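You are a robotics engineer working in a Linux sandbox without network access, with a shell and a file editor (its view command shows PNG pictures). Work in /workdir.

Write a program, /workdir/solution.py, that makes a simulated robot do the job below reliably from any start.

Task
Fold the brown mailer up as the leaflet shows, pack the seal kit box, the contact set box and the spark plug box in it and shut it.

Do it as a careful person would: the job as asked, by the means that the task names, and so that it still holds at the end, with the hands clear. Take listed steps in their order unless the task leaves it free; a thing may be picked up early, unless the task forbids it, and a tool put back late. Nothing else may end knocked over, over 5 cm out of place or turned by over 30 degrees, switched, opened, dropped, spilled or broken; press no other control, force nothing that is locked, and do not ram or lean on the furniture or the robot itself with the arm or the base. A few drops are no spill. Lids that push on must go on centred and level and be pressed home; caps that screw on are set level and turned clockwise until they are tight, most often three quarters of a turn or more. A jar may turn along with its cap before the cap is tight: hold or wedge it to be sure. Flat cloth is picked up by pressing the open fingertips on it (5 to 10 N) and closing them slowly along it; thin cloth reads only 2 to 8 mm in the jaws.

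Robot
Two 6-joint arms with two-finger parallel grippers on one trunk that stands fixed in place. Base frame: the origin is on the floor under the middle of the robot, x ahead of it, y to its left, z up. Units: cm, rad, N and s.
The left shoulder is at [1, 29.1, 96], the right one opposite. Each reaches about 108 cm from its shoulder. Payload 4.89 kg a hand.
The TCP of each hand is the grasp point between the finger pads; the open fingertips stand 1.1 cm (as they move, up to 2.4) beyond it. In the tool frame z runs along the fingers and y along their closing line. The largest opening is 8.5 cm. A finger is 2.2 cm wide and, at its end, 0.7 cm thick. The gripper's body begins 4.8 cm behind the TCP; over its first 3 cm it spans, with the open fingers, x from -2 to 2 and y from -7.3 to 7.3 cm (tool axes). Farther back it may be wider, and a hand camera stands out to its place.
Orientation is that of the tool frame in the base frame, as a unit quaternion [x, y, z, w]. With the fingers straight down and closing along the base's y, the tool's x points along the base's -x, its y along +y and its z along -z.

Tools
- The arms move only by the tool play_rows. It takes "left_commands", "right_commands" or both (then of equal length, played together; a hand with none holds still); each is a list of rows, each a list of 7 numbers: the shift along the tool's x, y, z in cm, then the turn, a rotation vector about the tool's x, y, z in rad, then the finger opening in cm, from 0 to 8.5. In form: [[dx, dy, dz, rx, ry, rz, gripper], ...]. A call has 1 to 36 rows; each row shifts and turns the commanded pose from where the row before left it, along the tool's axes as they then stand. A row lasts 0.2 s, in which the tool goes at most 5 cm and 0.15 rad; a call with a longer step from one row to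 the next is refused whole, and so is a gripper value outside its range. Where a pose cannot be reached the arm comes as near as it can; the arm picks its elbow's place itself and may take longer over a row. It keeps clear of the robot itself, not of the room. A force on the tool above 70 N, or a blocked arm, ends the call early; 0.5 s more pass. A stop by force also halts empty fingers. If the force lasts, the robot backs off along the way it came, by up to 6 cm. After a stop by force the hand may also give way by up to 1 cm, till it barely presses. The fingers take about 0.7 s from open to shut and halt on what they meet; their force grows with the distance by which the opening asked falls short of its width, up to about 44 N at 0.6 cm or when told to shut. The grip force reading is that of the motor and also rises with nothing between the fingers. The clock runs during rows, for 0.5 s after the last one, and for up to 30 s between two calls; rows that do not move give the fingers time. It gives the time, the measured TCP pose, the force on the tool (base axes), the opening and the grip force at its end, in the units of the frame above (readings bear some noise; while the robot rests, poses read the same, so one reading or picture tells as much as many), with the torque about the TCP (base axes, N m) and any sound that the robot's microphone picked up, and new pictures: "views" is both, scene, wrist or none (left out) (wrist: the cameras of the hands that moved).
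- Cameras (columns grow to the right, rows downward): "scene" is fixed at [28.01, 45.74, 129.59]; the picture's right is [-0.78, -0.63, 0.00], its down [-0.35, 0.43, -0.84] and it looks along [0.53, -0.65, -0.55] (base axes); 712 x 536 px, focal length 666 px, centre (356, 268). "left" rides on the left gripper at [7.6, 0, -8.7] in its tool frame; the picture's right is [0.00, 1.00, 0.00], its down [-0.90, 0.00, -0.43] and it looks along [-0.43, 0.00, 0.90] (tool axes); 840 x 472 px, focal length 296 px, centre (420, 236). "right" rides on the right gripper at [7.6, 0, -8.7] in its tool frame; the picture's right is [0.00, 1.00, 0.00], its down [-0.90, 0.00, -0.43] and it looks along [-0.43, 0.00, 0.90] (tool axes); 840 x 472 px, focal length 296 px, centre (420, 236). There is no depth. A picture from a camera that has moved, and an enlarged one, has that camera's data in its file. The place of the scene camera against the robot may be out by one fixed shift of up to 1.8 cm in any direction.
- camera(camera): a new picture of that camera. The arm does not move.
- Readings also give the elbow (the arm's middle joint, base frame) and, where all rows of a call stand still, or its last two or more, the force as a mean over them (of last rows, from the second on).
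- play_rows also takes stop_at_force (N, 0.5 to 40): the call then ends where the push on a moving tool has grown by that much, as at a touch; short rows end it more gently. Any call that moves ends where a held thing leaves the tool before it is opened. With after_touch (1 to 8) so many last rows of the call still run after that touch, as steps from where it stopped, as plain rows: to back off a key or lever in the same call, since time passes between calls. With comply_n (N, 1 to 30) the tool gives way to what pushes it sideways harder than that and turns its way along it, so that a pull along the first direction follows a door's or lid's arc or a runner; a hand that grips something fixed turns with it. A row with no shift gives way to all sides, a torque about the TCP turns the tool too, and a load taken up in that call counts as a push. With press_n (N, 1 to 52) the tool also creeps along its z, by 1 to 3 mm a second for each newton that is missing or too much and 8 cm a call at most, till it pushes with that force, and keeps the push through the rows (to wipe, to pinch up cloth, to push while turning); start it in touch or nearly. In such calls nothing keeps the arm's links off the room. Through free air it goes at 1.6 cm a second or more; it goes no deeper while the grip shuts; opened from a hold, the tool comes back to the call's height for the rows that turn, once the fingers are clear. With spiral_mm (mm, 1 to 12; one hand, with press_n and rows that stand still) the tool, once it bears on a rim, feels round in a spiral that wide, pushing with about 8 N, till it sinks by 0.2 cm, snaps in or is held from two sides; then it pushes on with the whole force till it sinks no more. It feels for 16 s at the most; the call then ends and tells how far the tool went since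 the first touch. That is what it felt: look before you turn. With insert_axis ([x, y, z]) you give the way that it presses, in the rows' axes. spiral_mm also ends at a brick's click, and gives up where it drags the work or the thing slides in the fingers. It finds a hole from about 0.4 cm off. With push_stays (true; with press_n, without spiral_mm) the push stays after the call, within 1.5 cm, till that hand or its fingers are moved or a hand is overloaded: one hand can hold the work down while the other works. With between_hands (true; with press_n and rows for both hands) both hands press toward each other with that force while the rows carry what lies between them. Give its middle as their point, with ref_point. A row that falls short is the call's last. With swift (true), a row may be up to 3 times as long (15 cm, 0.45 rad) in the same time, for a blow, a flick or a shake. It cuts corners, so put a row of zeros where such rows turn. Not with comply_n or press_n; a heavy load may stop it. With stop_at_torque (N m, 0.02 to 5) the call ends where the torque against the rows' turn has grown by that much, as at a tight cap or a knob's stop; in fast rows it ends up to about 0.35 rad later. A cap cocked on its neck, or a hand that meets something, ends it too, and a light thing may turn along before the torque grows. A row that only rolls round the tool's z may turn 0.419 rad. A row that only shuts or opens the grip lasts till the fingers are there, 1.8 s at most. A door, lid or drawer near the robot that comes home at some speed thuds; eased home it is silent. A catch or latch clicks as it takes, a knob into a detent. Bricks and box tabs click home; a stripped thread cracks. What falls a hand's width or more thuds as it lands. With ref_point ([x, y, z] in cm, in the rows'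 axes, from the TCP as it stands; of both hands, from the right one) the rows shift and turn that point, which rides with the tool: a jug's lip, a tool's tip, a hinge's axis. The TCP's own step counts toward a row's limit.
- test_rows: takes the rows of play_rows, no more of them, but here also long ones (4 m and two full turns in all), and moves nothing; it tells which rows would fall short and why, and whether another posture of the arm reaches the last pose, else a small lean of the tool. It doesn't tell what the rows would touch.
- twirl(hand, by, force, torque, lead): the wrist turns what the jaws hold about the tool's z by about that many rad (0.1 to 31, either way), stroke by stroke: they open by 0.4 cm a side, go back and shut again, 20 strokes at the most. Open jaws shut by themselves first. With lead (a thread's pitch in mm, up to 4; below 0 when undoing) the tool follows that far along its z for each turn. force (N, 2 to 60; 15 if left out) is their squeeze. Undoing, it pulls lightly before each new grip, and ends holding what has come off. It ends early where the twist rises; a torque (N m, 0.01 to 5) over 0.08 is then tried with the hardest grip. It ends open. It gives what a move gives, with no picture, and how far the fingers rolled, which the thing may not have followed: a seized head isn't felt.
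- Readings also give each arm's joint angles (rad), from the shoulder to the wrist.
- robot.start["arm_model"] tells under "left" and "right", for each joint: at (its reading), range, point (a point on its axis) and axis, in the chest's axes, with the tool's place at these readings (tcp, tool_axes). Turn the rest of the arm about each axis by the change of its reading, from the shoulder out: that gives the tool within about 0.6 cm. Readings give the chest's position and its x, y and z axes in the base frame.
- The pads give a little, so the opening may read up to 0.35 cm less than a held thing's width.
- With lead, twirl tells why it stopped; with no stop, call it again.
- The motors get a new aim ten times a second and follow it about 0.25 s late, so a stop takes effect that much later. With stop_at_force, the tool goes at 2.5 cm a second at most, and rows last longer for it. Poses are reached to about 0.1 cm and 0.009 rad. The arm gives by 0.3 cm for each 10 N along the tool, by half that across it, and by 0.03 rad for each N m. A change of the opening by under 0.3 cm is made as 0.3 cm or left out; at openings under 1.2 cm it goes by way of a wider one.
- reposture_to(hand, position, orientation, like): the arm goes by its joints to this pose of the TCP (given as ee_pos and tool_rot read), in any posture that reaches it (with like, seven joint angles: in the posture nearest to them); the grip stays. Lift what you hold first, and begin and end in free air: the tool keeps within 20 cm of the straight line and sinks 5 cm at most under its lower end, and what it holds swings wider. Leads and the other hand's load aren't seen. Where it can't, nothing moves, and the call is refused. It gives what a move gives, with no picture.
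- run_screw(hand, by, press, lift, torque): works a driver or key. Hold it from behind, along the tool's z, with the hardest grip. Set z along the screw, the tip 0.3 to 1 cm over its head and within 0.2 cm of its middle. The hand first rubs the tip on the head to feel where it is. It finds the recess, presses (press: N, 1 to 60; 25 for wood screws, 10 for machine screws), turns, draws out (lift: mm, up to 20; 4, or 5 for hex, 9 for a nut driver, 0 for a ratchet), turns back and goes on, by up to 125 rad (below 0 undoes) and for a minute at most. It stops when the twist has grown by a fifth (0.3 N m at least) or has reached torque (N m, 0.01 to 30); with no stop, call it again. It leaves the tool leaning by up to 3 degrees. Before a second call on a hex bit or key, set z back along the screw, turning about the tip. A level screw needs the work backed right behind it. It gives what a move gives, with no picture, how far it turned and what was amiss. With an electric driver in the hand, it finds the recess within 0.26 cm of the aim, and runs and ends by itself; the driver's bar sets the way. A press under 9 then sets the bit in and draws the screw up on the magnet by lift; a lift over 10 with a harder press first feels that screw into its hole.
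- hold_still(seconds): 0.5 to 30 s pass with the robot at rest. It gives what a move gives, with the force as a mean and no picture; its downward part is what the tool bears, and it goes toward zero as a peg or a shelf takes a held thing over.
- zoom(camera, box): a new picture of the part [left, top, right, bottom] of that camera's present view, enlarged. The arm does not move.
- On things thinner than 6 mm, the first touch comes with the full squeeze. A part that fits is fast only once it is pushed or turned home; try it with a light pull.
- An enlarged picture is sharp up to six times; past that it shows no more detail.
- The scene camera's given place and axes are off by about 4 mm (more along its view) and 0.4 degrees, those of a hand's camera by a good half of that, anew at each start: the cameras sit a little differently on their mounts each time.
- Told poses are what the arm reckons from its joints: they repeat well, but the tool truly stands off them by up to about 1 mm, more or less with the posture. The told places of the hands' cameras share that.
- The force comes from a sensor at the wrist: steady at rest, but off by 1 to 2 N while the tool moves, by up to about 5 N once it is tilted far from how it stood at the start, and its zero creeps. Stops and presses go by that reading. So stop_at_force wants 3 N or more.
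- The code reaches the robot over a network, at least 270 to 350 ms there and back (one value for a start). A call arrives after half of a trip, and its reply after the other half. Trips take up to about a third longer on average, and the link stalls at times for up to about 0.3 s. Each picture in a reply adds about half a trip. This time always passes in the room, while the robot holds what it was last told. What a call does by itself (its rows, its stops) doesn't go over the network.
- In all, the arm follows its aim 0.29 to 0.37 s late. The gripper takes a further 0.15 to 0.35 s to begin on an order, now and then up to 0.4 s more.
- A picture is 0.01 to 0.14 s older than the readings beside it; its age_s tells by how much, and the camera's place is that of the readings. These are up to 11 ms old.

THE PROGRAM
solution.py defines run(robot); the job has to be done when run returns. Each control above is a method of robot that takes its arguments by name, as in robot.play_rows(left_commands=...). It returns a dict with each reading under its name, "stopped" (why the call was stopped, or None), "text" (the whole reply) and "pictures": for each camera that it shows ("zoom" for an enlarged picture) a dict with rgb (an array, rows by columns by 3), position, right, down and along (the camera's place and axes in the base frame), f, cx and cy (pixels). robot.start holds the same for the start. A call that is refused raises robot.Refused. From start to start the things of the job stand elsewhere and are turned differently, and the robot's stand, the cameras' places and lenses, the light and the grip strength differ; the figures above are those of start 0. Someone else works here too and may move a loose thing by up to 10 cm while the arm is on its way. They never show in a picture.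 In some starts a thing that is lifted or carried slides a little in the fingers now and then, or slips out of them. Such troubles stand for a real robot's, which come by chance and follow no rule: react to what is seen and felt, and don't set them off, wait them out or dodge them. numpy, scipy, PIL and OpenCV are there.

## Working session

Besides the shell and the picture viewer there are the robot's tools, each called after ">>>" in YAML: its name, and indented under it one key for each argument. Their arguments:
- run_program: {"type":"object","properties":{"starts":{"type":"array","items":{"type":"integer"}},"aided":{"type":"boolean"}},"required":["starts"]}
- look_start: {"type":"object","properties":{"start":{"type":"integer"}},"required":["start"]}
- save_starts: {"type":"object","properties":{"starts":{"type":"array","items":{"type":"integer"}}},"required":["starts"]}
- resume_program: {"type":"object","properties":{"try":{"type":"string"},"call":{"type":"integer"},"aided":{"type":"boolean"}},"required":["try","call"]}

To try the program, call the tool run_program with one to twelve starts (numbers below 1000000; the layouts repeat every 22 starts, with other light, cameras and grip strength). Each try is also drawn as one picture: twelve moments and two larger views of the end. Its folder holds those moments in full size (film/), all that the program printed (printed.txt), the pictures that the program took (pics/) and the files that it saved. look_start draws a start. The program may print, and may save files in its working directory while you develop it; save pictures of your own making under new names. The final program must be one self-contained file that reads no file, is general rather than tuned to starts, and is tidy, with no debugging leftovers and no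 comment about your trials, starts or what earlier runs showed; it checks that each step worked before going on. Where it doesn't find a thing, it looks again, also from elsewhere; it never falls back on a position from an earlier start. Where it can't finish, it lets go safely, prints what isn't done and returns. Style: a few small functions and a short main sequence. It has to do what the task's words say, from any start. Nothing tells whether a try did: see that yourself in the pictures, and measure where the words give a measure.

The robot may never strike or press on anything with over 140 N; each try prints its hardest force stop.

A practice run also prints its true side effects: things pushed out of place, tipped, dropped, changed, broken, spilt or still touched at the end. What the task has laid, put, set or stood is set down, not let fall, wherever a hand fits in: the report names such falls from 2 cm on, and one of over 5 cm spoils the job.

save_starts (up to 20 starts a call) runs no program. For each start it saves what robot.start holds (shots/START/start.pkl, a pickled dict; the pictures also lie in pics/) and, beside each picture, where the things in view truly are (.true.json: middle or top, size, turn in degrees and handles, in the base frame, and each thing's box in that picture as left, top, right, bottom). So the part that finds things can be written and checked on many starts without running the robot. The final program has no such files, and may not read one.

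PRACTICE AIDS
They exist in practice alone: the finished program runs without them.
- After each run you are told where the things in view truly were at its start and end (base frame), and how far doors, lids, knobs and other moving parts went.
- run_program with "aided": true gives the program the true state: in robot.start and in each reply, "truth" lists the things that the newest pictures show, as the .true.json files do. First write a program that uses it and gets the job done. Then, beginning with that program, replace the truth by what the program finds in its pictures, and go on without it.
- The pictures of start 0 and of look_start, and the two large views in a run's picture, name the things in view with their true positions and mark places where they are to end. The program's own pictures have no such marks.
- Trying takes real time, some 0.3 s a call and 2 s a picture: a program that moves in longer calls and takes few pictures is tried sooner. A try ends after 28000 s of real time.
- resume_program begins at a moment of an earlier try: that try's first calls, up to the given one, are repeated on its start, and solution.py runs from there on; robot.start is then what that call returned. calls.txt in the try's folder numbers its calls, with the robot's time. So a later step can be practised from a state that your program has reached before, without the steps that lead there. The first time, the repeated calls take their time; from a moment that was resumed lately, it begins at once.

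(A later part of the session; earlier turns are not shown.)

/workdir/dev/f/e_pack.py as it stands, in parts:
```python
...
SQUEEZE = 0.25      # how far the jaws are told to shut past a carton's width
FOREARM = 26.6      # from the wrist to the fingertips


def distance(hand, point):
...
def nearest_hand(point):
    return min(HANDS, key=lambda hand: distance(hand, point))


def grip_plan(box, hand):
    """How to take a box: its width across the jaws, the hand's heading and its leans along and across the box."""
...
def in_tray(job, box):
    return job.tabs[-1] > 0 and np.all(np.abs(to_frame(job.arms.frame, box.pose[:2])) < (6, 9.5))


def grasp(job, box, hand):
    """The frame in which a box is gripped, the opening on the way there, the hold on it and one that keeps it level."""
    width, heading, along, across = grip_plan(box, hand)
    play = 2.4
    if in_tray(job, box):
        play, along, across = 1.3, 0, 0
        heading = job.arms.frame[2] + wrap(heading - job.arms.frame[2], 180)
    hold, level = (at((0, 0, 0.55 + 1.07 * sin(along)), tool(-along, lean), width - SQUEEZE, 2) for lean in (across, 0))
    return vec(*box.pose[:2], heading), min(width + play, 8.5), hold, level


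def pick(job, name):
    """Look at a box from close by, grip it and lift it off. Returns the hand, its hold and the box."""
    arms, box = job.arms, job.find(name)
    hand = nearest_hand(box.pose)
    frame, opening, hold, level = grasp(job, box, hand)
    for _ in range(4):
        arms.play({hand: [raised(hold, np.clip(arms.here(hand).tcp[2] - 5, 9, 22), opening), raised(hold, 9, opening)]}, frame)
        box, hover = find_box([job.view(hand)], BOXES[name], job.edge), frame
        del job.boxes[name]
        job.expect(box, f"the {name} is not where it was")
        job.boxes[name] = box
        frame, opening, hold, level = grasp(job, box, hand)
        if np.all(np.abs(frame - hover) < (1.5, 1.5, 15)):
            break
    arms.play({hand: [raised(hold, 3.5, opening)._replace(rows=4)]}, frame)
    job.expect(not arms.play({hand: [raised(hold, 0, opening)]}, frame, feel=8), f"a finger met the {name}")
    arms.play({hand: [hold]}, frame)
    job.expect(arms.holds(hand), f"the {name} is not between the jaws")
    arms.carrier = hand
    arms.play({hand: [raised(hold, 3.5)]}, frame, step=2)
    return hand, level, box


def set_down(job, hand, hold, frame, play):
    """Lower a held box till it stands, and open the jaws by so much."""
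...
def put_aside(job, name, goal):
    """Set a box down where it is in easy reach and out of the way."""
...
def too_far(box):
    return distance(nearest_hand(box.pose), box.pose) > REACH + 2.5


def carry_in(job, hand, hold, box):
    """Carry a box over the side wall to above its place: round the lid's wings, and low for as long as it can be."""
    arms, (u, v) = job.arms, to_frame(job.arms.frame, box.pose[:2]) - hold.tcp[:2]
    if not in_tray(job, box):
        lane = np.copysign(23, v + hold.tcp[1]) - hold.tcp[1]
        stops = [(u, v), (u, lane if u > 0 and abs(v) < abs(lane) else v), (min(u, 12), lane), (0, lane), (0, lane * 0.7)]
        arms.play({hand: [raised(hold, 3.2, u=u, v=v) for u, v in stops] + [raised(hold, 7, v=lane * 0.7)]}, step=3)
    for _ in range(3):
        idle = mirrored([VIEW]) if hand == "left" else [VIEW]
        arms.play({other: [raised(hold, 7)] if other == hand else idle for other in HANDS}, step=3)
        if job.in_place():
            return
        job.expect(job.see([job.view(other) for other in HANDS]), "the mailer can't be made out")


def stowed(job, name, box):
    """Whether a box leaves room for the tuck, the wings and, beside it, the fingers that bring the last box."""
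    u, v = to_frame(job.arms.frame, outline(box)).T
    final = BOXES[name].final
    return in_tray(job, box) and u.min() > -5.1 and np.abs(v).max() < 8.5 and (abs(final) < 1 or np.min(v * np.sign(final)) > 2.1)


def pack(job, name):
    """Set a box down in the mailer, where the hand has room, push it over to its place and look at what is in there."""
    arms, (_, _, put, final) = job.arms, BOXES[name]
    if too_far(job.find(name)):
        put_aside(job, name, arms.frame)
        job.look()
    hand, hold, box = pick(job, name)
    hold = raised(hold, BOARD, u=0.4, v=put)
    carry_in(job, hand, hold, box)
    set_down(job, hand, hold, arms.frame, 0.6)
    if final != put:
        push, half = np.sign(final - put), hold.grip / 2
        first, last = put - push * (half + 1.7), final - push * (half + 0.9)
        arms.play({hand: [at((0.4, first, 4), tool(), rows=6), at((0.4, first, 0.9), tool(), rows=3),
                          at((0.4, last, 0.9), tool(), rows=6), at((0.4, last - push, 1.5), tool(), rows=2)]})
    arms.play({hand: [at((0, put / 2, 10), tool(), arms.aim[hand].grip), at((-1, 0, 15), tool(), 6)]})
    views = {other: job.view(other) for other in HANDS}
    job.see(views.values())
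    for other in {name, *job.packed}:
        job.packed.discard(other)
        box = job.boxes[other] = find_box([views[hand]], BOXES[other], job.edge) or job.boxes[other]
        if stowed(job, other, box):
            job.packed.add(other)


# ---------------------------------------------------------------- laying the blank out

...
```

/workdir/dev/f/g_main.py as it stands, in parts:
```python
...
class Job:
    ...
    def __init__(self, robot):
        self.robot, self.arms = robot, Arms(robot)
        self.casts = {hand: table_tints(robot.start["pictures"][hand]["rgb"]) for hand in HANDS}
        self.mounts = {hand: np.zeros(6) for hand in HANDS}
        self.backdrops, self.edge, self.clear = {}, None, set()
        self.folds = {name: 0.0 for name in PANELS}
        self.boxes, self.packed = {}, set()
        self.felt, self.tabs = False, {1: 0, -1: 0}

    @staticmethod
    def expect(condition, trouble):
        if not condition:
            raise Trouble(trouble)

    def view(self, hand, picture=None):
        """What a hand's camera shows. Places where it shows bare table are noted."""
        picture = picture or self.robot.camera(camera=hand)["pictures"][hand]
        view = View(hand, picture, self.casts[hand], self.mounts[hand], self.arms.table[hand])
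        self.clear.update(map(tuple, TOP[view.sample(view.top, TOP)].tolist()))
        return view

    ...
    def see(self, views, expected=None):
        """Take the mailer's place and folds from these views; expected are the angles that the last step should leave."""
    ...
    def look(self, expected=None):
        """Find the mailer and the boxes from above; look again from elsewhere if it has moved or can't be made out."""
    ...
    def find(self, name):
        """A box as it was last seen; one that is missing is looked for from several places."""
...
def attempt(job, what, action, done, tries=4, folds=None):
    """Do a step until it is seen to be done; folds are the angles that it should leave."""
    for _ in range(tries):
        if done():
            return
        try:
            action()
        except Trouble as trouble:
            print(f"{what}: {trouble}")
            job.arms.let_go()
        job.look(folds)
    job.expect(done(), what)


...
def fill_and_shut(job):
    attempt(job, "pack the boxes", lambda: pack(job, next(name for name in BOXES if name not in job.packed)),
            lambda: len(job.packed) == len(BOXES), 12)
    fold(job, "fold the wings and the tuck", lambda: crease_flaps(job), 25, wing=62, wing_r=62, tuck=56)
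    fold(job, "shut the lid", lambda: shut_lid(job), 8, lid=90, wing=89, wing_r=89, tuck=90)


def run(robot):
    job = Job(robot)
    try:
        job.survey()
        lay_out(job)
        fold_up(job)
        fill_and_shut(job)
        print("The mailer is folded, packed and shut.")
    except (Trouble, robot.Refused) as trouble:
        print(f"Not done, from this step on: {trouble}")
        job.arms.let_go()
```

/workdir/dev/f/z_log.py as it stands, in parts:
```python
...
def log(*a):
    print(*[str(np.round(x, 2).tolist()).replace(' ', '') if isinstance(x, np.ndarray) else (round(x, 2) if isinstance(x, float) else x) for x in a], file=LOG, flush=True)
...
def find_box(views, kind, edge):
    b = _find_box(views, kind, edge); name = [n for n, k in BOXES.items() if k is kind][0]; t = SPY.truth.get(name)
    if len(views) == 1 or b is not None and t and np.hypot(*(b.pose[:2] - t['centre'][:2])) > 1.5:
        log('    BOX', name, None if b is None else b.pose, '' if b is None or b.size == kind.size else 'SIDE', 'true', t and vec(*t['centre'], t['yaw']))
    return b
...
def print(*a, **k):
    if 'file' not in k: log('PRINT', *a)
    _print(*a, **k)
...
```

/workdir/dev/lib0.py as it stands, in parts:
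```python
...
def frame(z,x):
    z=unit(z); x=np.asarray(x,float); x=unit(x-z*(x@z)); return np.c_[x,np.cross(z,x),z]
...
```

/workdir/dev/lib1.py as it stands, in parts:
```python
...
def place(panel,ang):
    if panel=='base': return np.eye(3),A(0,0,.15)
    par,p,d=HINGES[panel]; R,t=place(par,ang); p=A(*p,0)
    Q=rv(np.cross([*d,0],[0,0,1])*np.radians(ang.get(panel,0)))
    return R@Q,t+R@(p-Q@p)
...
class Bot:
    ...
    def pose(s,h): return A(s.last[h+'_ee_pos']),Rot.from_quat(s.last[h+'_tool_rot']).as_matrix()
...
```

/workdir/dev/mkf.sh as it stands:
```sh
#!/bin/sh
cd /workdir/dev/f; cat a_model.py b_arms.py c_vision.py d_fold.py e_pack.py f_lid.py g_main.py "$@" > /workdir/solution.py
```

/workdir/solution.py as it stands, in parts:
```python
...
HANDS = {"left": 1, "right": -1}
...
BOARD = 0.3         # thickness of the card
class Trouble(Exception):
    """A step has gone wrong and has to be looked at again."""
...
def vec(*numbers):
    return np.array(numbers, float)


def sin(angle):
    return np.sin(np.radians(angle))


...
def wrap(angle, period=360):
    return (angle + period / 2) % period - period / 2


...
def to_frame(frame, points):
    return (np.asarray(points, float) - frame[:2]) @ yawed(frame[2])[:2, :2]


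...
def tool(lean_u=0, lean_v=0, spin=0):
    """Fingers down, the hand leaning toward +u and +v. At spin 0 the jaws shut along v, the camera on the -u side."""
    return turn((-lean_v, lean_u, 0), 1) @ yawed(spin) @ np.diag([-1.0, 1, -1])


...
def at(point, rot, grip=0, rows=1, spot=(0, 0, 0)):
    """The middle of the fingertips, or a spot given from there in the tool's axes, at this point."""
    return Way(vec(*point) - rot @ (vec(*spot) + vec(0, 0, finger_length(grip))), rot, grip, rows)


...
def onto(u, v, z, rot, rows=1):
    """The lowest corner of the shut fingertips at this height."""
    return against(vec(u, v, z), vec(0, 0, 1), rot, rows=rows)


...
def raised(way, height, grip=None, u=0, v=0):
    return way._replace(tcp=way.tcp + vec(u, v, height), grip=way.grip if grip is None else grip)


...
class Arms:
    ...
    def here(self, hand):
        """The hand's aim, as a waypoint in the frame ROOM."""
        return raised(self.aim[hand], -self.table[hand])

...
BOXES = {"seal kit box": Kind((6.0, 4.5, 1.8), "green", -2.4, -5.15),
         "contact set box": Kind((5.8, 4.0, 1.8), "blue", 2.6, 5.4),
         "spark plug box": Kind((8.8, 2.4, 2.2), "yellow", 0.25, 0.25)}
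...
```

```bash
cd /workdir/dev; cp -r f f_bak040; python3 - <<'E'
p='f/e_pack.py'; s=open(p).read()
def rep(old,new):
    global s
    assert old in s, old; s=s.replace(old,new)
rep('''def grasp(job, box, hand):
    """The frame in which a box is gripped, the opening on the way there, the hold on it and one that keeps it level."""
    width, heading, along, across = grip_plan(box, hand)
    play = 2.4
    if in_tray(job, box):
        play, along, across = 1.3, 0, 0
        heading = job.arms.frame[2] + wrap(heading - job.arms.frame[2], 180)
    hold, level = (at((0, 0, 0.55 + 1.07 * sin(along)), tool(-along, lean), width - SQUEEZE, 2) for lean in (across, 0))
    return vec(*box.pose[:2], heading), min(width + play, 8.5), hold, level
''','''def grasp(box, hand):
    """The frame in which a box is gripped, the opening on the way there, the hold on it and one that keeps it level."""
    width, heading, along, across = grip_plan(box, hand)
    hold, level = (at((0, 0, 0.55 + 1.07 * sin(along)), tool(-along, lean), width - SQUEEZE, 2) for lean in (across, 0))
    return vec(*box.pose[:2], heading), min(width + 2.4, 8.5), hold, level
''')
s=s.replace('grasp(job, box, hand)','grasp(box, hand)')
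rep('''        job.boxes[name] = box
        frame, opening''','''        job.boxes[name] = box
        job.expect(not in_tray(job, box), f"the {name} has fallen into the mailer")
        frame, opening''')
rep('''    if not in_tray(job, box):
        lane = np.copysign(23, v + hold.tcp[1]) - hold.tcp[1]
        stops = [(u, v), (u, lane if u > 0 and abs(v) < abs(lane) else v), (min(u, 12), lane), (0, lane), (0, lane * 0.7)]
        arms.play({hand: [raised(hold, 3.2, u=u, v=v) for u, v in stops] + [raised(hold, 7, v=lane * 0.7)]}, step=3)
''','''    lane = np.copysign(23, v + hold.tcp[1]) - hold.tcp[1]
    stops = [(u, v), (u, lane if u > 0 and abs(v) < abs(lane) else v), (min(u, 12), lane), (0, lane), (0, lane * 0.7)]
    arms.play({hand: [raised(hold, 3.2, u=u, v=v) for u, v in stops] + [raised(hold, 7, v=lane * 0.7)]}, step=3)
''')
i=s.index('def pack(job, name):'); j=s.index('# ---------------------------------------------------------------- laying the blank out')
s=s[:i]+'''def look_in(job, hand, name):
    """Look into the mailer from close above, and note whether this box and the packed ones are stowed."""
    job.arms.play({hand: [at((-1, 0, 15), tool(), 6)]})
    views = {other: job.view(other) for other in HANDS}
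    job.see(views.values())
    for other in {name, *job.packed}:
        job.packed.discard(other)
        box = job.boxes[other] = find_box([views[hand]], BOXES[other], job.edge) or job.boxes[other]
        if stowed(job, other, box):
            job.packed.add(other)


def put_in(job, name):
    """Set a box down in the mailer, where the hand has room, and push it over to its place."""
    arms, (_, _, put, final) = job.arms, BOXES[name]
    if too_far(job.find(name)):
        put_aside(job, name, arms.frame)
        job.look()
    hand, hold, box = pick(job, name)
    hold = raised(hold, BOARD, u=MIDDLE, v=put)
    carry_in(job, hand, hold, box)
    set_down(job, hand, hold, arms.frame, 0.6)
    if final != put:
        push, half = np.sign(final - put), hold.grip / 2
        first, last = put - push * (half + 1.7), final - push * (half + 0.9)
        arms.play({hand: [at((MIDDLE, v, z), tool(), rows=rows)
                          for v, z, rows in ((first, 4, 6), (first, 0.9, 3), (last, 0.9, 6), (last - push, 1.5, 2))]})
    arms.play({hand: [at((0, put / 2, 10), tool(), arms.aim[hand].grip)]})
    look_in(job, hand, name)


def put_right(job, name):
    """Put the fingertips on a box that lies askew in the mailer, where the jaws have no room, and drag it to its place."""
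    arms, hand, final = job.arms, nearest_hand(job.arms.frame), BOXES[name].final
    look_in(job, hand, name)
    if name in job.packed or not in_tray(job, job.boxes[name]):
        return
    u, v = np.clip(to_frame(arms.frame, job.boxes[name].pose[:2]), (-3.5, -7.6), (3.5, 7.6))
    rot = tool(0, -1.5 * v)
    arms.play({hand: [onto(u, v, 8, rot, 5)]})
    job.expect(arms.play({hand: [onto(u, v, 1.2, rot)]}, step=0.25, feel=3), f"the {name} is not where it was")
    height = arms.here(hand).tcp[2] - onto(u, v, 0, rot).tcp[2] - 0.2
    arms.play({hand: [onto(u, v, height, rot, 2), onto(MIDDLE, final, height, rot, 4)]}, step=0.5)
    arms.play({hand: [onto(MIDDLE, final, 10, rot, 4)]})
    look_in(job, hand, name)


def pack_next(job):
    name = next(name for name in BOXES if name not in job.packed)
    (put_right if in_tray(job, job.find(name)) else put_in)(job, name)


'''+s[j:]
rep('''FOREARM = 26.6      # from the wrist to the fingertips
''','''FOREARM = 26.6      # from the wrist to the fingertips
MIDDLE = 0.4        # the boxes' place along u, a little back from where the tuck comes in
''')
open(p,'w').write(s)
p='f/g_main.py'; s=open(p).read()
rep('''    attempt(job, "pack the boxes", lambda: pack(job, next(name for name in BOXES if name not in job.packed)),
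            lambda: len(job.packed) == len(BOXES), 12)
''','''    attempt(job, "pack the boxes", lambda: pack_next(job), lambda: len(job.packed) == len(BOXES), 14)
''')
rep('''        self.felt, self.tabs = False, {1: 0, -1: 0}
''','''        self.felt, self.tabs, self.step = False, {1: 0, -1: 0}, "find the blank"
''')
rep('''    for _ in range(tries):
        if done():
            return
        try:''','''    for _ in range(tries):
        job.step = what
        if done():
            return
        try:''')
rep('''    job.expect(done(), what)
''','''    job.step = what
    job.expect(done(), f"it is not seen to be done after {tries} tries")
''')
rep('''        print(f"Not done, from this step on: {trouble}")''','''        print(f"Not done: '{job.step}' and the steps after it ({trouble}).")''')
open(p,'w').write(s)
E
cat > f/z_drop.py <<'E'


# ======== dev: forced drops over the tray
_carry_in = carry_in
DROPPED = set()
def carry_in(job, hand, hold, box):
    name = [n for n, k in BOXES.items() if sorted(k.size) == sorted(box.size)][0]
    if name in DROPPED: return _carry_in(job, hand, hold, box)
    DROPPED.add(name); arms = job.arms
    rng = np.random.default_rng(int(abs(job.robot.start['left_ee_pos'][0] * 1e4 + job.casts['left'][0] * 1e6)) + len(DROPPED))
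    (u, v) = to_frame(job.arms.frame, box.pose[:2]) - hold.tcp[:2]
    lane = np.copysign(23, v + hold.tcp[1]) - hold.tcp[1]
    stops = [(u, v), (u, lane if u > 0 and abs(v) < abs(lane) else v), (min(u, 12), lane), (0, lane), (0, lane * 0.7)]
    arms.play({hand: [raised(hold, 3.2, u=u, v=v) for u, v in stops] + [raised(hold, 7, v=lane * 0.7)]}, step=3)
    at_v = np.sign(lane) * rng.uniform(2, 9.5); log('    DROP', name, float(at_v))
    arms.play({hand: [raised(hold, 7, v=at_v - hold.tcp[1])]}, step=3)
    arms.carrier = None
    arms.play({hand: [raised(hold, 7, hold.grip + 1.5, v=at_v - hold.tcp[1])]}, step=3)
    raise Trouble('forced drop')
E
./mkf.sh z_log.py z_drop.py; python3 -c "import ast;ast.parse(open('../solution.py').read())"
```

```text
(no output)
```

>>> run_program:
  starts: [222,224,227,230,235,241]
  aided: true

```text
start 222: the program ran to its end; ended at 634 s after 297 calls; force stops 0; side effects: pk seals was dropped, not set down; seal kit box was let fall 6 cm into its place; contact set box was let fall 4 cm into its place; picture: runs/044_start222/film.png
truly, at the start (base frame, cm): brown mailer middle [60.0, 0.1, 74.1], turned -102.0 degrees; seal kit box middle [72.0, -22.1, 74.9], turned 155.0 degrees; brown mailer inside top [60.4, 0.0, 74.3], turned -102.0 degrees; contact set box middle [79.0, -34.3, 74.9], turned 170.0 degrees; spark plug box middle [85.4, 29.6, 75.1], turned -104.0 degrees; brown mailer left inner wall middle [64.0, 18.8, 74.1], turned to 0.0 degrees (shut 90.0, open 0.0); brown mailer left wall top middle [63.3, 15.7, 74.1], turned to 0.0 degrees (shut 90.0, open 0.0); brown mailer left outer wall middle [62.6, 12.5, 74.1], turned to -0.0 degrees (shut 90.0, open 0.0); brown mailer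 left back ear middle [70.7, 10.0, 74.1], turned to 0.0 degrees (shut 90.0, open 0.0); brown mailer left front ear middle [54.2, 13.5, 74.1], turned to -0.0 degrees (shut 90.0, open 0.0); brown mailer left lid wing middle [78.9, 7.1, 74.1], turned to 0.0 degrees (shut 90.0, open 0.0); brown mailer back wall middle [68.3, -1.7, 74.1], turned to -0.0 degrees (shut 90.0, open 0.0); brown mailer right inner wall middle [56.0, -18.7, 74.1], turned to 0.0 degrees (shut 90.0, open 0.0); brown mailer right wall top middle [56.6, -15.6, 74.1], turned to 0.0 degrees (shut 90.0, open 0.0); brown mailer front wall middle [51.6, 1.9, 74.1], turned to 0.0 degrees (shut 90.0, open 0.0); brown mailer right back ear middle [65.7, -13.4, 74.1], turned to 0.0 degrees (shut 90.0, open 0.0)
truly, at the end (base frame, cm): brown mailer middle [62.1, -0.1, 74.1], turned -91.0 degrees; seal kit box middle [62.2, -4.7, 75.2], turned -180.0 degrees; brown mailer inside top [62.5, -0.1, 74.3], turned -91.0 degrees; contact set box middle [62.8, -7.8, 78.0], turned 179.0 degrees; spark plug box middle [85.4, 29.6, 75.1], turned -104.0 degrees; brown mailer right lid wing middle [69.0, -11.1, 85.3], turned to -0.5 degrees (shut 90.0, open 0.0); brown mailer left lid wing middle [69.3, 10.6, 85.4], turned to 7.1 degrees (shut 90.0, open 0.0); brown mailer right wall top middle [61.8, -9.6, 79.9], turned to 93.7 degrees (shut 90.0, open 0.0); brown mailer left wall top middle [62.3, 9.5, 79.9], turned to 93.5 degrees (shut 90.0, open 0.0); brown mailer tuck flap middle [71.3, -0.3, 93.0], turned to -0.0 degrees (shut 90.0, open 0.0); brown mailer right outer wall middle [61.8, -9.9, 77.1], turned to 89.5 degrees (shut 90.0, open 0.0); brown mailer left outer wall middle [62.3, 9.8, 77.1], turned to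 89.5 degrees (shut 90.0, open 0.0); brown mailer right inner wall middle [61.8, -9.2, 77.1], turned to 85.6 degrees (shut 90.0, open 0.0); brown mailer left inner wall middle [62.3, 9.1, 77.1], turned to 85.8 degrees (shut 90.0, open 0.0); brown mailer right back ear middle [65.0, -9.6, 77.0], turned to 89.5 degrees (shut 90.0, open 0.0); brown mailer left back ear middle [65.5, 9.4, 77.0], turned to 89.5 degrees (shut 90.0, open 0.0)
truly, parts that move: brown mailer left inner wall turns from 90 (shut) to 0 (open) degrees: 0 at the start, 0 to 113 on the way, 85.8 at the end; brown mailer left wall top turns from 90 (shut) to 0 (open) degrees: 0 at the start, 0 to 95 on the way, 93.5 at the end; brown mailer left outer wall turns from 90 (shut) to 0 (open) degrees: -0 at the start, -0 to 90.8 on the way, 89.5 at the end; brown mailer left back ear turns from 90 (shut) to 0 (open) degrees: 0 at the start, -67.3 to 172 on the way, 89.5 at the end; brown mailer left front ear turns from 90 (shut) to 0 (open) degrees: -0 at the start, -72.2 to 172 on the way, 89.5 at the end; brown mailer left lid wing turns from 90 (shut) to 0 (open) degrees: 0 at the start, -0.4 to 7.3 on the way, 7.1 at the end; brown mailer back wall turns from 90 (shut) to 0 (open) degrees: -0 at the start, -0 to 157.9 on the way, 89 at the end; brown mailer right inner wall turns from 90 (shut) to 0 (open) degrees: 0 at the start, 0 to 107.3 on the way, 85.6 at the end
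move the seal kit box out of the way: stopped in row 1 (right hand): the held thing left the tool; the commanded pose is now the measured one
pack the boxes: forced drop
pack the boxes: forced drop
pack the boxes: the contact set box has fallen into the mailer
pack the boxes: the contact set box has fallen into the mailer
pack the boxes: the contact set box has fallen into the mailer
pack the boxes: the contact set box has fallen into the mailer
pack the boxes: the contact set box has fallen into the mailer
pack the boxes: the contact set box has fallen into the mailer
pack the boxes: the contact set box has fallen into the mailer
pack the boxes: the contact set box has fallen into the mailer
pack the boxes: the contact set box has fallen into the mailer
pack the boxes: the contact set box has fallen into the mailer
pack the boxes: the contact set box has fallen into the mailer
Not done: 'pack the boxes' and the steps after it (it is not seen to be done after 14 tries).

start 224: the program ran to its end; ended at 855 s after 365 calls; force stops 0; side effects: pk seals was dropped, not set down; pk points was dropped, not set down; seal kit box was let fall 7 cm into its place; contact set box was let fall 5 cm into its place; picture: runs/044_start224/film.png
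truly, at the start (base frame, cm): brown mailer middle [70.9, 0.5, 74.1], turned -105.0 degrees; seal kit box middle [80.5, -25.7, 74.9], turned -139.0 degrees; brown mailer inside top [71.3, 0.4, 74.3], turned -105.0 degrees; contact set box middle [93.7, -20.0, 74.9], turned 169.0 degrees; spark plug box middle [96.8, 41.8, 75.1], turned 92.0 degrees; brown mailer right inner wall middle [65.9, -18.0, 74.1], turned to 0.0 degrees (shut 90.0, open 0.0); brown mailer left front ear middle [65.9, 14.3, 74.1], turned to -0.0 degrees (shut 90.0, open 0.0); brown mailer right wall top middle [66.7, -14.9, 74.1], turned to 0.0 degrees (shut 90.0, open 0.0); brown mailer right front ear middle [59.7, -8.8, 74.1], turned to -0.0 degrees (shut 90.0, open 0.0); brown mailer left inner wall middle [76.0, 19.0, 74.1], turned to 0.0 degrees (shut 90.0, open 0.0); brown mailer left wall top middle [75.1, 15.9, 74.1], turned to 0.0 degrees (shut 90.0, open 0.0); brown mailer right outer wall middle [67.6, -11.8, 74.1], turned to -0.0 degrees (shut 90.0, open 0.0); brown mailer left outer wall middle [74.3, 12.8, 74.1], turned to -0.0 degrees (shut 90.0, open 0.0); brown mailer right back ear middle [75.9, -13.3, 74.1], turned to 0.0 degrees (shut 90.0, open 0.0); brown mailer front wall middle [62.7, 2.7, 74.1], turned to 0.0 degrees (shut 90.0, open 0.0); brown mailer left back ear middle [82.2, 9.9, 74.1], turned to 0.0 degrees (shut 90.0, open 0.0)
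truly, at the end (base frame, cm): brown mailer middle [66.2, 2.2, 74.1], turned -90.0 degrees; seal kit box middle [66.6, -3.3, 75.2], turned -176.0 degrees; brown mailer inside top [66.6, 2.2, 74.3], turned -90.0 degrees; contact set box middle [67.1, 0.8, 76.1], turned -176.0 degrees; spark plug box middle [88.0, 42.5, 75.1], turned 180.0 degrees; brown mailer left lid wing middle [73.1, 13.1, 85.4], turned to 7.9 degrees (shut 90.0, open 0.0); brown mailer right lid wing middle [73.6, -8.5, 85.3], turned to -1.3 degrees (shut 90.0, open 0.0); brown mailer right wall top middle [66.3, -7.3, 79.9], turned to 93.7 degrees (shut 90.0, open 0.0); brown mailer left wall top middle [66.2, 11.8, 79.9], turned to 93.6 degrees (shut 90.0, open 0.0); brown mailer tuck flap middle [75.6, 2.3, 93.0], turned to -0.0 degrees (shut 90.0, open 0.0); brown mailer right outer wall middle [66.3, -7.6, 77.1], turned to 89.5 degrees (shut 90.0, open 0.0); brown mailer left outer wall middle [66.2, 12.1, 77.1], turned to 89.5 degrees (shut 90.0, open 0.0); brown mailer right inner wall middle [66.3, -6.9, 77.1], turned to 85.6 degrees (shut 90.0, open 0.0); brown mailer left inner wall middle [66.2, 11.4, 77.1], turned to 85.7 degrees (shut 90.0, open 0.0); brown mailer right back ear middle [69.5, -7.2, 76.9], turned to 89.5 degrees (shut 90.0, open 0.0); brown mailer left back ear middle [69.4, 11.8, 76.9], turned to 89.5 degrees (shut 90.0, open 0.0)
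truly, parts that move: brown mailer right inner wall turns from 90 (shut) to 0 (open) degrees: 0 at the start, 0 to 107.9 on the way, 85.6 at the end; brown mailer left front ear turns from 90 (shut) to 0 (open) degrees: -0 at the start, -72.3 to 172 on the way, 89.5 at the end; brown mailer right wall top turns from 90 (shut) to 0 (open) degrees: 0 at the start, -0.4 to 98 on the way, 93.7 at the end; brown mailer right front ear turns from 90 (shut) to 0 (open) degrees: -0 at the start, -73.6 to 171.4 on the way, 89.5 at the end; brown mailer left inner wall turns from 90 (shut) to 0 (open) degrees: 0 at the start, 0 to 110.2 on the way, 85.7 at the end; brown mailer left wall top turns from 90 (shut) to 0 (open) degrees: 0 at the start, -0.2 to 95 on the way, 93.6 at the end; brown mailer right outer wall turns from 90 (shut) to 0 (open) degrees: -0 at the start, -0 to 90.5 on the way, 89.5 at the end; brown mailer left outer wall turns from 90 (shut) to 0 (open) degrees: -0 at the start, -0 to 90.5 on the way, 89.5 at the end
pack the boxes: forced drop
pack the boxes: forced drop
Not done: 'pack the boxes' and the steps after it (it is not seen to be done after 14 tries).

start 227: the program ran to its end; ended at 758 s after 316 calls; force stops 0; side effects: spark plug box was let fall 3 cm into its place; picture: runs/044_start227/film.png
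truly, at the start (base frame, cm): brown mailer middle [69.5, 6.0, 74.1], turned -64.0 degrees; seal kit box middle [78.3, -25.5, 74.9], turned -42.0 degrees; brown mailer inside top [69.9, 6.2, 74.3], turned -64.0 degrees; contact set box middle [89.5, -12.3, 74.9], turned -82.0 degrees; spark plug box middle [90.5, 26.8, 75.1], turned 132.0 degrees; brown mailer left inner wall middle [61.0, 23.2, 74.1], turned to 0.0 degrees (shut 90.0, open 0.0); brown mailer left wall top middle [62.4, 20.3, 74.1], turned to 0.0 degrees (shut 90.0, open 0.0); brown mailer left outer wall middle [63.9, 17.4, 74.1], turned to -0.0 degrees (shut 90.0, open 0.0); brown mailer left front ear middle [56.7, 13.0, 74.1], turned to -0.0 degrees (shut 90.0, open 0.0); brown mailer left back ear middle [71.8, 20.5, 74.1], turned to 0.0 degrees (shut 90.0, open 0.0); brown mailer front wall middle [61.9, 2.2, 74.1], turned to 0.0 degrees (shut 90.0, open 0.0); brown mailer left lid wing middle [80.0, 23.3, 74.1], turned to 0.0 degrees (shut 90.0, open 0.0); brown mailer back wall middle [77.2, 9.8, 74.1], turned to -0.0 degrees (shut 90.0, open 0.0); brown mailer lid middle [84.7, 13.5, 74.1], turned to -0.0 degrees (shut 90.0, open 0.0); brown mailer right front ear middle [67.3, -8.5, 74.1], turned to -0.0 degrees (shut 90.0, open 0.0); brown mailer right inner wall middle [78.0, -11.2, 74.1], turned to 0.0 degrees (shut 90.0, open 0.0)
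truly, at the end (base frame, cm): brown mailer middle [62.3, 5.2, 74.1], turned -91.0 degrees; seal kit box middle [61.8, 11.9, 75.2], turned -2.0 degrees; brown mailer left wall top middle [62.5, 14.8, 79.9], turned to 92.9 degrees (shut 90.0, open 0.0); brown mailer right wall top middle [62.1, -4.3, 79.9], turned to 93.7 degrees (shut 90.0, open 0.0); brown mailer left lid wing middle [62.2, 14.0, 78.9], turned to 88.6 degrees (shut 90.0, open 0.0); brown mailer right lid wing middle [61.8, -3.5, 78.9], turned to 88.6 degrees (shut 90.0, open 0.0); brown mailer left outer wall middle [62.6, 15.1, 77.1], turned to 89.5 degrees (shut 90.0, open 0.0); brown mailer right outer wall middle [62.1, -4.6, 77.1], turned to 89.5 degrees (shut 90.0, open 0.0); brown mailer right inner wall middle [62.1, -3.9, 77.1], turned to 85.6 degrees (shut 90.0, open 0.0); brown mailer lid middle [62.5, 5.2, 81.0], turned to 78.6 degrees (shut 90.0, open 0.0); brown mailer tuck flap middle [57.0, 5.4, 79.4], turned to 98.2 degrees (shut 90.0, open 0.0); brown mailer front wall middle [56.6, 5.4, 77.0], turned to 88.9 degrees (shut 90.0, open 0.0); brown mailer back wall middle [68.0, 5.1, 77.1], turned to 90.5 degrees (shut 90.0, open 0.0)
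truly, parts that move: brown mailer left inner wall turns from 90 (shut) to 0 (open) degrees: 0 at the start, 0 to 111 on the way, 86.4 at the end; brown mailer left wall top turns from 90 (shut) to 0 (open) degrees: 0 at the start, 0 to 95 on the way, 92.9 at the end; brown mailer left outer wall turns from 90 (shut) to 0 (open) degrees: -0 at the start, -0 to 90.5 on the way, 89.5 at the end; brown mailer left front ear turns from 90 (shut) to 0 (open) degrees: -0 at the start, -72.8 to 172 on the way, 89.5 at the end; brown mailer left back ear turns from 90 (shut) to 0 (open) degrees: 0 at the start, -71.1 to 171.6 on the way, 89.5 at the end; brown mailer front wall turns from 90 (shut) to 0 (open) degrees: 0 at the start, 0 to 159.6 on the way, 88.9 at the end; brown mailer left lid wing turns from 90 (shut) to 0 (open) degrees: 0 at the start, -0.2 to 97.9 on the way, 88.6 at the end; brown mailer back wall turns from 90 (shut) to 0 (open) degrees: -0 at the start, -0 to 159 on the way, 90.5 at the end
move the contact set box out of the way: the contact set box is not between the jaws
pack the boxes: forced drop
pack the boxes: forced drop
pack the boxes: forced drop
The mailer is folded, packed and shut.

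start 230: the program ran to its end; ended at 846 s after 349 calls; force stops 0; side effects: pk seals was dropped, not set down; seal kit box was let fall 7 cm into its place; contact set box was let fall 5 cm into its place; picture: runs/044_start230/film.png
truly, at the start (base frame, cm): brown mailer middle [75.7, -7.6, 74.1], turned -69.0 degrees; seal kit box middle [67.7, -30.0, 74.9], turned -95.0 degrees; brown mailer inside top [76.0, -7.5, 74.3], turned -69.0 degrees; contact set box middle [94.2, -25.1, 74.9], turned -40.0 degrees; spark plug box middle [97.9, 22.2, 75.1], turned 155.0 degrees; brown mailer right front ear middle [72.0, -21.8, 74.1], turned to -0.0 degrees (shut 90.0, open 0.0); brown mailer front wall middle [67.7, -10.6, 74.1], turned to 0.0 degrees (shut 90.0, open 0.0); brown mailer left inner wall middle [68.9, 10.3, 74.1], turned to 0.0 degrees (shut 90.0, open 0.0); brown mailer left front ear middle [63.6, 0.6, 74.1], turned to -0.0 degrees (shut 90.0, open 0.0); brown mailer left wall top middle [70.1, 7.3, 74.1], turned to 0.0 degrees (shut 90.0, open 0.0); brown mailer right outer wall middle [80.2, -19.6, 74.1], turned to -0.0 degrees (shut 90.0, open 0.0); brown mailer right wall top middle [81.3, -22.6, 74.1], turned to 0.0 degrees (shut 90.0, open 0.0); brown mailer right inner wall middle [82.4, -25.6, 74.1], turned to 0.0 degrees (shut 90.0, open 0.0); brown mailer left outer wall middle [71.2, 4.3, 74.1], turned to -0.0 degrees (shut 90.0, open 0.0); brown mailer left back ear middle [79.3, 6.5, 74.1], turned to 0.0 degrees (shut 90.0, open 0.0); brown mailer right back ear middle [87.8, -15.9, 74.1], turned to 0.0 degrees (shut 90.0, open 0.0)
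truly, at the end (base frame, cm): brown mailer middle [66.3, -3.7, 74.1], turned -88.0 degrees; seal kit box middle [66.8, -8.1, 75.2], turned -176.0 degrees; brown mailer inside top [66.7, -3.7, 74.3], turned -88.0 degrees; contact set box middle [67.4, -11.7, 76.3], turned 2.0 degrees; spark plug box middle [90.7, 30.4, 75.1], turned 180.0 degrees; brown mailer left lid wing middle [73.1, 7.3, 85.3], turned to 4.6 degrees (shut 90.0, open 0.0); brown mailer right lid wing middle [74.1, -14.3, 85.3], turned to -1.4 degrees (shut 90.0, open 0.0); brown mailer left wall top middle [66.0, 5.8, 79.9], turned to 93.5 degrees (shut 90.0, open 0.0); brown mailer right wall top middle [66.7, -13.2, 79.9], turned to 93.6 degrees (shut 90.0, open 0.0); brown mailer tuck flap middle [75.9, -3.4, 92.9], turned to -0.0 degrees (shut 90.0, open 0.0); brown mailer left outer wall middle [66.0, 6.1, 77.1], turned to 89.5 degrees (shut 90.0, open 0.0); brown mailer right outer wall middle [66.7, -13.6, 77.1], turned to 89.5 degrees (shut 90.0, open 0.0); brown mailer right front ear middle [63.5, -13.3, 76.9], turned to 89.5 degrees (shut 90.0, open 0.0); brown mailer left inner wall middle [66.0, 5.4, 77.1], turned to 85.8 degrees (shut 90.0, open 0.0); brown mailer right inner wall middle [66.7, -12.9, 77.1], turned to 85.6 degrees (shut 90.0, open 0.0); brown mailer left back ear middle [69.2, 5.9, 76.9], turned to 89.5 degrees (shut 90.0, open 0.0)
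truly, parts that move: brown mailer right front ear turns from 90 (shut) to 0 (open) degrees: -0 at the start, -74.4 to 171.9 on the way, 89.5 at the end; brown mailer front wall turns from 90 (shut) to 0 (open) degrees: 0 at the start, -0.1 to 159.9 on the way, 89.4 at the end; brown mailer left inner wall turns from 90 (shut) to 0 (open) degrees: 0 at the start, 0 to 111 on the way, 85.8 at the end; brown mailer left front ear turns from 90 (shut) to 0 (open) degrees: -0 at the start, -72.9 to 172 on the way, 89.5 at the end; brown mailer left wall top turns from 90 (shut) to 0 (open) degrees: 0 at the start, 0 to 95 on the way, 93.5 at the end; brown mailer right outer wall turns from 90 (shut) to 0 (open) degrees: -0 at the start, -0 to 90.4 on the way, 89.5 at the end; brown mailer right wall top turns from 90 (shut) to 0 (open) degrees: 0 at the start, 0 to 98.1 on the way, 93.6 at the end; brown mailer right inner wall turns from 90 (shut) to 0 (open) degrees: 0 at the start, 0 to 110.6 on the way, 85.6 at the end
pack the boxes: forced drop
pack the boxes: forced drop
Not done: 'pack the boxes' and the steps after it (it is not seen to be done after 14 tries).

start 235: the program ran to its end; ended at 614 s after 276 calls; force stops 0; side effects: pk seals was dropped, not set down; seal kit box was let fall 7 cm into its place; contact set box was let fall 4 cm into its place; picture: runs/044_start235/film.png
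truly, at the start (base frame, cm): brown mailer middle [57.5, -0.4, 74.1], turned -85.0 degrees; seal kit box middle [70.7, -26.9, 74.9], turned -168.0 degrees; brown mailer inside top [57.9, -0.3, 74.3], turned -85.0 degrees; contact set box middle [84.6, -20.4, 74.9], turned -82.0 degrees; spark plug box middle [74.5, 34.0, 75.1], turned 170.0 degrees; brown mailer right inner wall middle [59.1, -19.5, 74.1], turned to 0.0 degrees (shut 90.0, open 0.0); brown mailer right wall top middle [58.8, -16.3, 74.1], turned to 0.0 degrees (shut 90.0, open 0.0); brown mailer right outer wall middle [58.5, -13.1, 74.1], turned to -0.0 degrees (shut 90.0, open 0.0); brown mailer left inner wall middle [55.9, 18.7, 74.1], turned to 0.0 degrees (shut 90.0, open 0.0); brown mailer right back ear middle [66.9, -11.6, 74.1], turned to 0.0 degrees (shut 90.0, open 0.0); brown mailer left wall top middle [56.2, 15.6, 74.1], turned to 0.0 degrees (shut 90.0, open 0.0); brown mailer left outer wall middle [56.4, 12.4, 74.1], turned to -0.0 degrees (shut 90.0, open 0.0); brown mailer left front ear middle [48.1, 10.9, 74.1], turned to -0.0 degrees (shut 90.0, open 0.0); brown mailer right front ear middle [50.1, -13.0, 74.1], turned to -0.0 degrees (shut 90.0, open 0.0); brown mailer right lid wing middle [75.4, -9.7, 74.1], turned to 0.0 degrees (shut 90.0, open 0.0); brown mailer left back ear middle [64.9, 12.3, 74.1], turned to 0.0 degrees (shut 90.0, open 0.0)
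truly, at the end (base frame, cm): brown mailer middle [61.5, 2.0, 74.1], turned -89.0 degrees; seal kit box middle [62.1, -2.7, 75.2], turned 179.0 degrees; brown mailer inside top [61.9, 2.0, 74.3], turned -89.0 degrees; contact set box middle [62.3, -5.7, 78.0], turned -179.0 degrees; spark plug box middle [74.5, 34.0, 75.1], turned 170.0 degrees; brown mailer left lid wing middle [68.3, 12.9, 85.4], turned to 7.7 degrees (shut 90.0, open 0.0); brown mailer right lid wing middle [69.1, -8.7, 85.3], turned to -1.1 degrees (shut 90.0, open 0.0); brown mailer left wall top middle [61.3, 11.5, 79.9], turned to 93.5 degrees (shut 90.0, open 0.0); brown mailer right wall top middle [61.7, -7.6, 79.9], turned to 93.7 degrees (shut 90.0, open 0.0); brown mailer tuck flap middle [71.0, 2.2, 92.9], turned to -0.0 degrees (shut 90.0, open 0.0); brown mailer left outer wall middle [61.3, 11.8, 77.1], turned to 89.5 degrees (shut 90.0, open 0.0); brown mailer right outer wall middle [61.7, -7.9, 77.1], turned to 89.5 degrees (shut 90.0, open 0.0); brown mailer left inner wall middle [61.3, 11.1, 77.1], turned to 85.8 degrees (shut 90.0, open 0.0); brown mailer right inner wall middle [61.7, -7.2, 77.1], turned to 85.6 degrees (shut 90.0, open 0.0); brown mailer left back ear middle [64.5, 11.5, 77.0], turned to 89.5 degrees (shut 90.0, open 0.0); brown mailer right back ear middle [64.9, -7.5, 77.0], turned to 89.5 degrees (shut 90.0, open 0.0)
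truly, parts that move: brown mailer right inner wall turns from 90 (shut) to 0 (open) degrees: 0 at the start, 0 to 106.4 on the way, 85.6 at the end; brown mailer right wall top turns from 90 (shut) to 0 (open) degrees: 0 at the start, 0 to 98.2 on the way, 93.7 at the end; brown mailer right outer wall turns from 90 (shut) to 0 (open) degrees: -0 at the start, -0 to 90.5 on the way, 89.5 at the end; brown mailer left inner wall turns from 90 (shut) to 0 (open) degrees: 0 at the start, 0 to 111.1 on the way, 85.8 at the end; brown mailer right back ear turns from 90 (shut) to 0 (open) degrees: 0 at the start, -70.1 to 163 on the way, 89.5 at the end; brown mailer left wall top turns from 90 (shut) to 0 (open) degrees: 0 at the start, 0 to 95 on the way, 93.5 at the end; brown mailer left outer wall turns from 90 (shut) to 0 (open) degrees: -0 at the start, -0 to 90.7 on the way, 89.5 at the end; brown mailer left front ear turns from 90 (shut) to 0 (open) degrees: -0 at the start, -72.3 to 172 on the way, 89.5 at the end
pack the boxes: forced drop
pack the boxes: forced drop
pack the boxes: the contact set box has fallen into the mailer
pack the boxes: the contact set box has fallen into the mailer
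pack the boxes: the contact set box has fallen into the mailer
pack the boxes: the contact set box has fallen into the mailer
pack the boxes: the contact set box has fallen into the mailer
pack the boxes: the contact set box has fallen into the mailer
pack the boxes: the contact set box has fallen into the mailer
pack the boxes: the contact set box has fallen into the mailer
pack the boxes: the contact set box has fallen into the mailer
pack the boxes: the contact set box has fallen into the mailer
pack the boxes: the contact set box has fallen into the mailer
Not done: 'pack the boxes' and the steps after it (it is not seen to be done after 14 tries).

start 241: the program ran to its end; ended at 686 s after 316 calls; force stops 0; side effects: pk seals was dropped, not set down; pk points was dropped, not set down; pk plug was dropped, not set down; seal kit box was let fall 6 cm into its place; contact set box was let fall 7 cm into its place; spark plug box was let fall 5 cm into its place; picture: runs/044_start241/film.png
truly, at the start (base frame, cm): brown mailer middle [66.4, 9.0, 74.1], turned -118.0 degrees; seal kit box middle [75.1, -22.5, 74.9], turned 73.0 degrees; brown mailer inside top [66.7, 8.8, 74.3], turned -118.0 degrees; contact set box middle [94.6, -28.6, 74.9], turned -62.0 degrees; spark plug box middle [90.0, 29.6, 75.1], turned -96.0 degrees; brown mailer left front ear middle [64.5, 23.5, 74.1], turned to -0.0 degrees (shut 90.0, open 0.0); brown mailer front wall middle [58.8, 12.9, 74.1], turned to 0.0 degrees (shut 90.0, open 0.0); brown mailer left outer wall middle [72.3, 20.2, 74.1], turned to -0.0 degrees (shut 90.0, open 0.0); brown mailer left wall top middle [73.8, 23.1, 74.1], turned to 0.0 degrees (shut 90.0, open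 0.0); brown mailer left inner wall middle [75.3, 25.9, 74.1], turned to 0.0 degrees (shut 90.0, open 0.0); brown mailer right front ear middle [53.3, 2.3, 74.1], turned to -0.0 degrees (shut 90.0, open 0.0); brown mailer left back ear middle [79.4, 15.6, 74.1], turned to 0.0 degrees (shut 90.0, open 0.0); brown mailer back wall middle [73.9, 5.0, 74.1], turned to -0.0 degrees (shut 90.0, open 0.0); brown mailer right outer wall middle [60.4, -2.3, 74.1], turned to -0.0 degrees (shut 90.0, open 0.0); brown mailer right inner wall middle [57.4, -8.0, 74.1], turned to 0.0 degrees (shut 90.0, open 0.0); brown mailer right wall top middle [58.9, -5.2, 74.1], turned to 0.0 degrees (shut 90.0, open 0.0)
truly, at the end (base frame, cm): brown mailer middle [62.3, 3.8, 74.1], turned -91.0 degrees; seal kit box middle [62.5, -2.8, 76.5], turned -5.0 degrees; brown mailer inside top [62.7, 3.8, 74.3], turned -91.0 degrees; contact set box middle [62.7, 9.2, 75.2], turned 4.0 degrees; spark plug box middle [63.0, 11.6, 77.3], turned -1.0 degrees; brown mailer right lid wing middle [69.4, -7.1, 85.3], turned to -1.0 degrees (shut 90.0, open 0.0); brown mailer left lid wing middle [69.5, 14.5, 85.4], turned to 6.0 degrees (shut 90.0, open 0.0); brown mailer left wall top middle [62.5, 13.4, 79.9], turned to 93.5 degrees (shut 90.0, open 0.0); brown mailer right wall top middle [62.1, -5.7, 79.9], turned to 93.7 degrees (shut 90.0, open 0.0); brown mailer tuck flap middle [71.7, 3.7, 93.0], turned to -0.0 degrees (shut 90.0, open 0.0); brown mailer right outer wall middle [62.1, -6.0, 77.1], turned to 89.5 degrees (shut 90.0, open 0.0); brown mailer left outer wall middle [62.5, 13.7, 77.1], turned to 89.5 degrees (shut 90.0, open 0.0); brown mailer left inner wall middle [62.5, 13.0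, 77.1], turned to 85.8 degrees (shut 90.0, open 0.0); brown mailer right inner wall middle [62.1, -5.3, 77.1], turned to 85.6 degrees (shut 90.0, open 0.0); brown mailer right back ear middle [65.3, -5.7, 76.9], turned to 89.5 degrees (shut 90.0, open 0.0); brown mailer lid middle [69.5, 3.7, 85.2], turned to -15.1 degrees (shut 90.0, open 0.0)
truly, parts that move: brown mailer left front ear turns from 90 (shut) to 0 (open) degrees: -0 at the start, -73.2 to 172 on the way, 89.5 at the end; brown mailer front wall turns from 90 (shut) to 0 (open) degrees: 0 at the start, 0 to 159.8 on the way, 89.4 at the end; brown mailer left outer wall turns from 90 (shut) to 0 (open) degrees: -0 at the start, -0 to 90.5 on the way, 89.5 at the end; brown mailer left wall top turns from 90 (shut) to 0 (open) degrees: 0 at the start, -0.3 to 95 on the way, 93.5 at the end; brown mailer left inner wall turns from 90 (shut) to 0 (open) degrees: 0 at the start, 0 to 111.2 on the way, 85.8 at the end; brown mailer right front ear turns from 90 (shut) to 0 (open) degrees: -0 at the start, -73.8 to 170.8 on the way, 89.5 at the end; brown mailer left back ear turns from 90 (shut) to 0 (open) degrees: 0 at the start, -69.6 to 172 on the way, 89.5 at the end; brown mailer back wall turns from 90 (shut) to 0 (open) degrees: -0 at the start, -0 to 158.5 on the way, 89.3 at the end
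pack the boxes: the seal kit box is not between the jaws
pack the boxes: forced drop
pack the boxes: the seal kit box is not where it was
pack the boxes: forced drop
pack the boxes: forced drop
pack the boxes: the spark plug box has fallen into the mailer
pack the boxes: the spark plug box has fallen into the mailer
pack the boxes: the spark plug box has fallen into the mailer
pack the boxes: the spark plug box has fallen into the mailer
pack the boxes: the spark plug box has fallen into the mailer
pack the boxes: the spark plug box has fallen into the mailer
Not done: 'pack the boxes' and the steps after it (it is not seen to be done after 14 tries).
```

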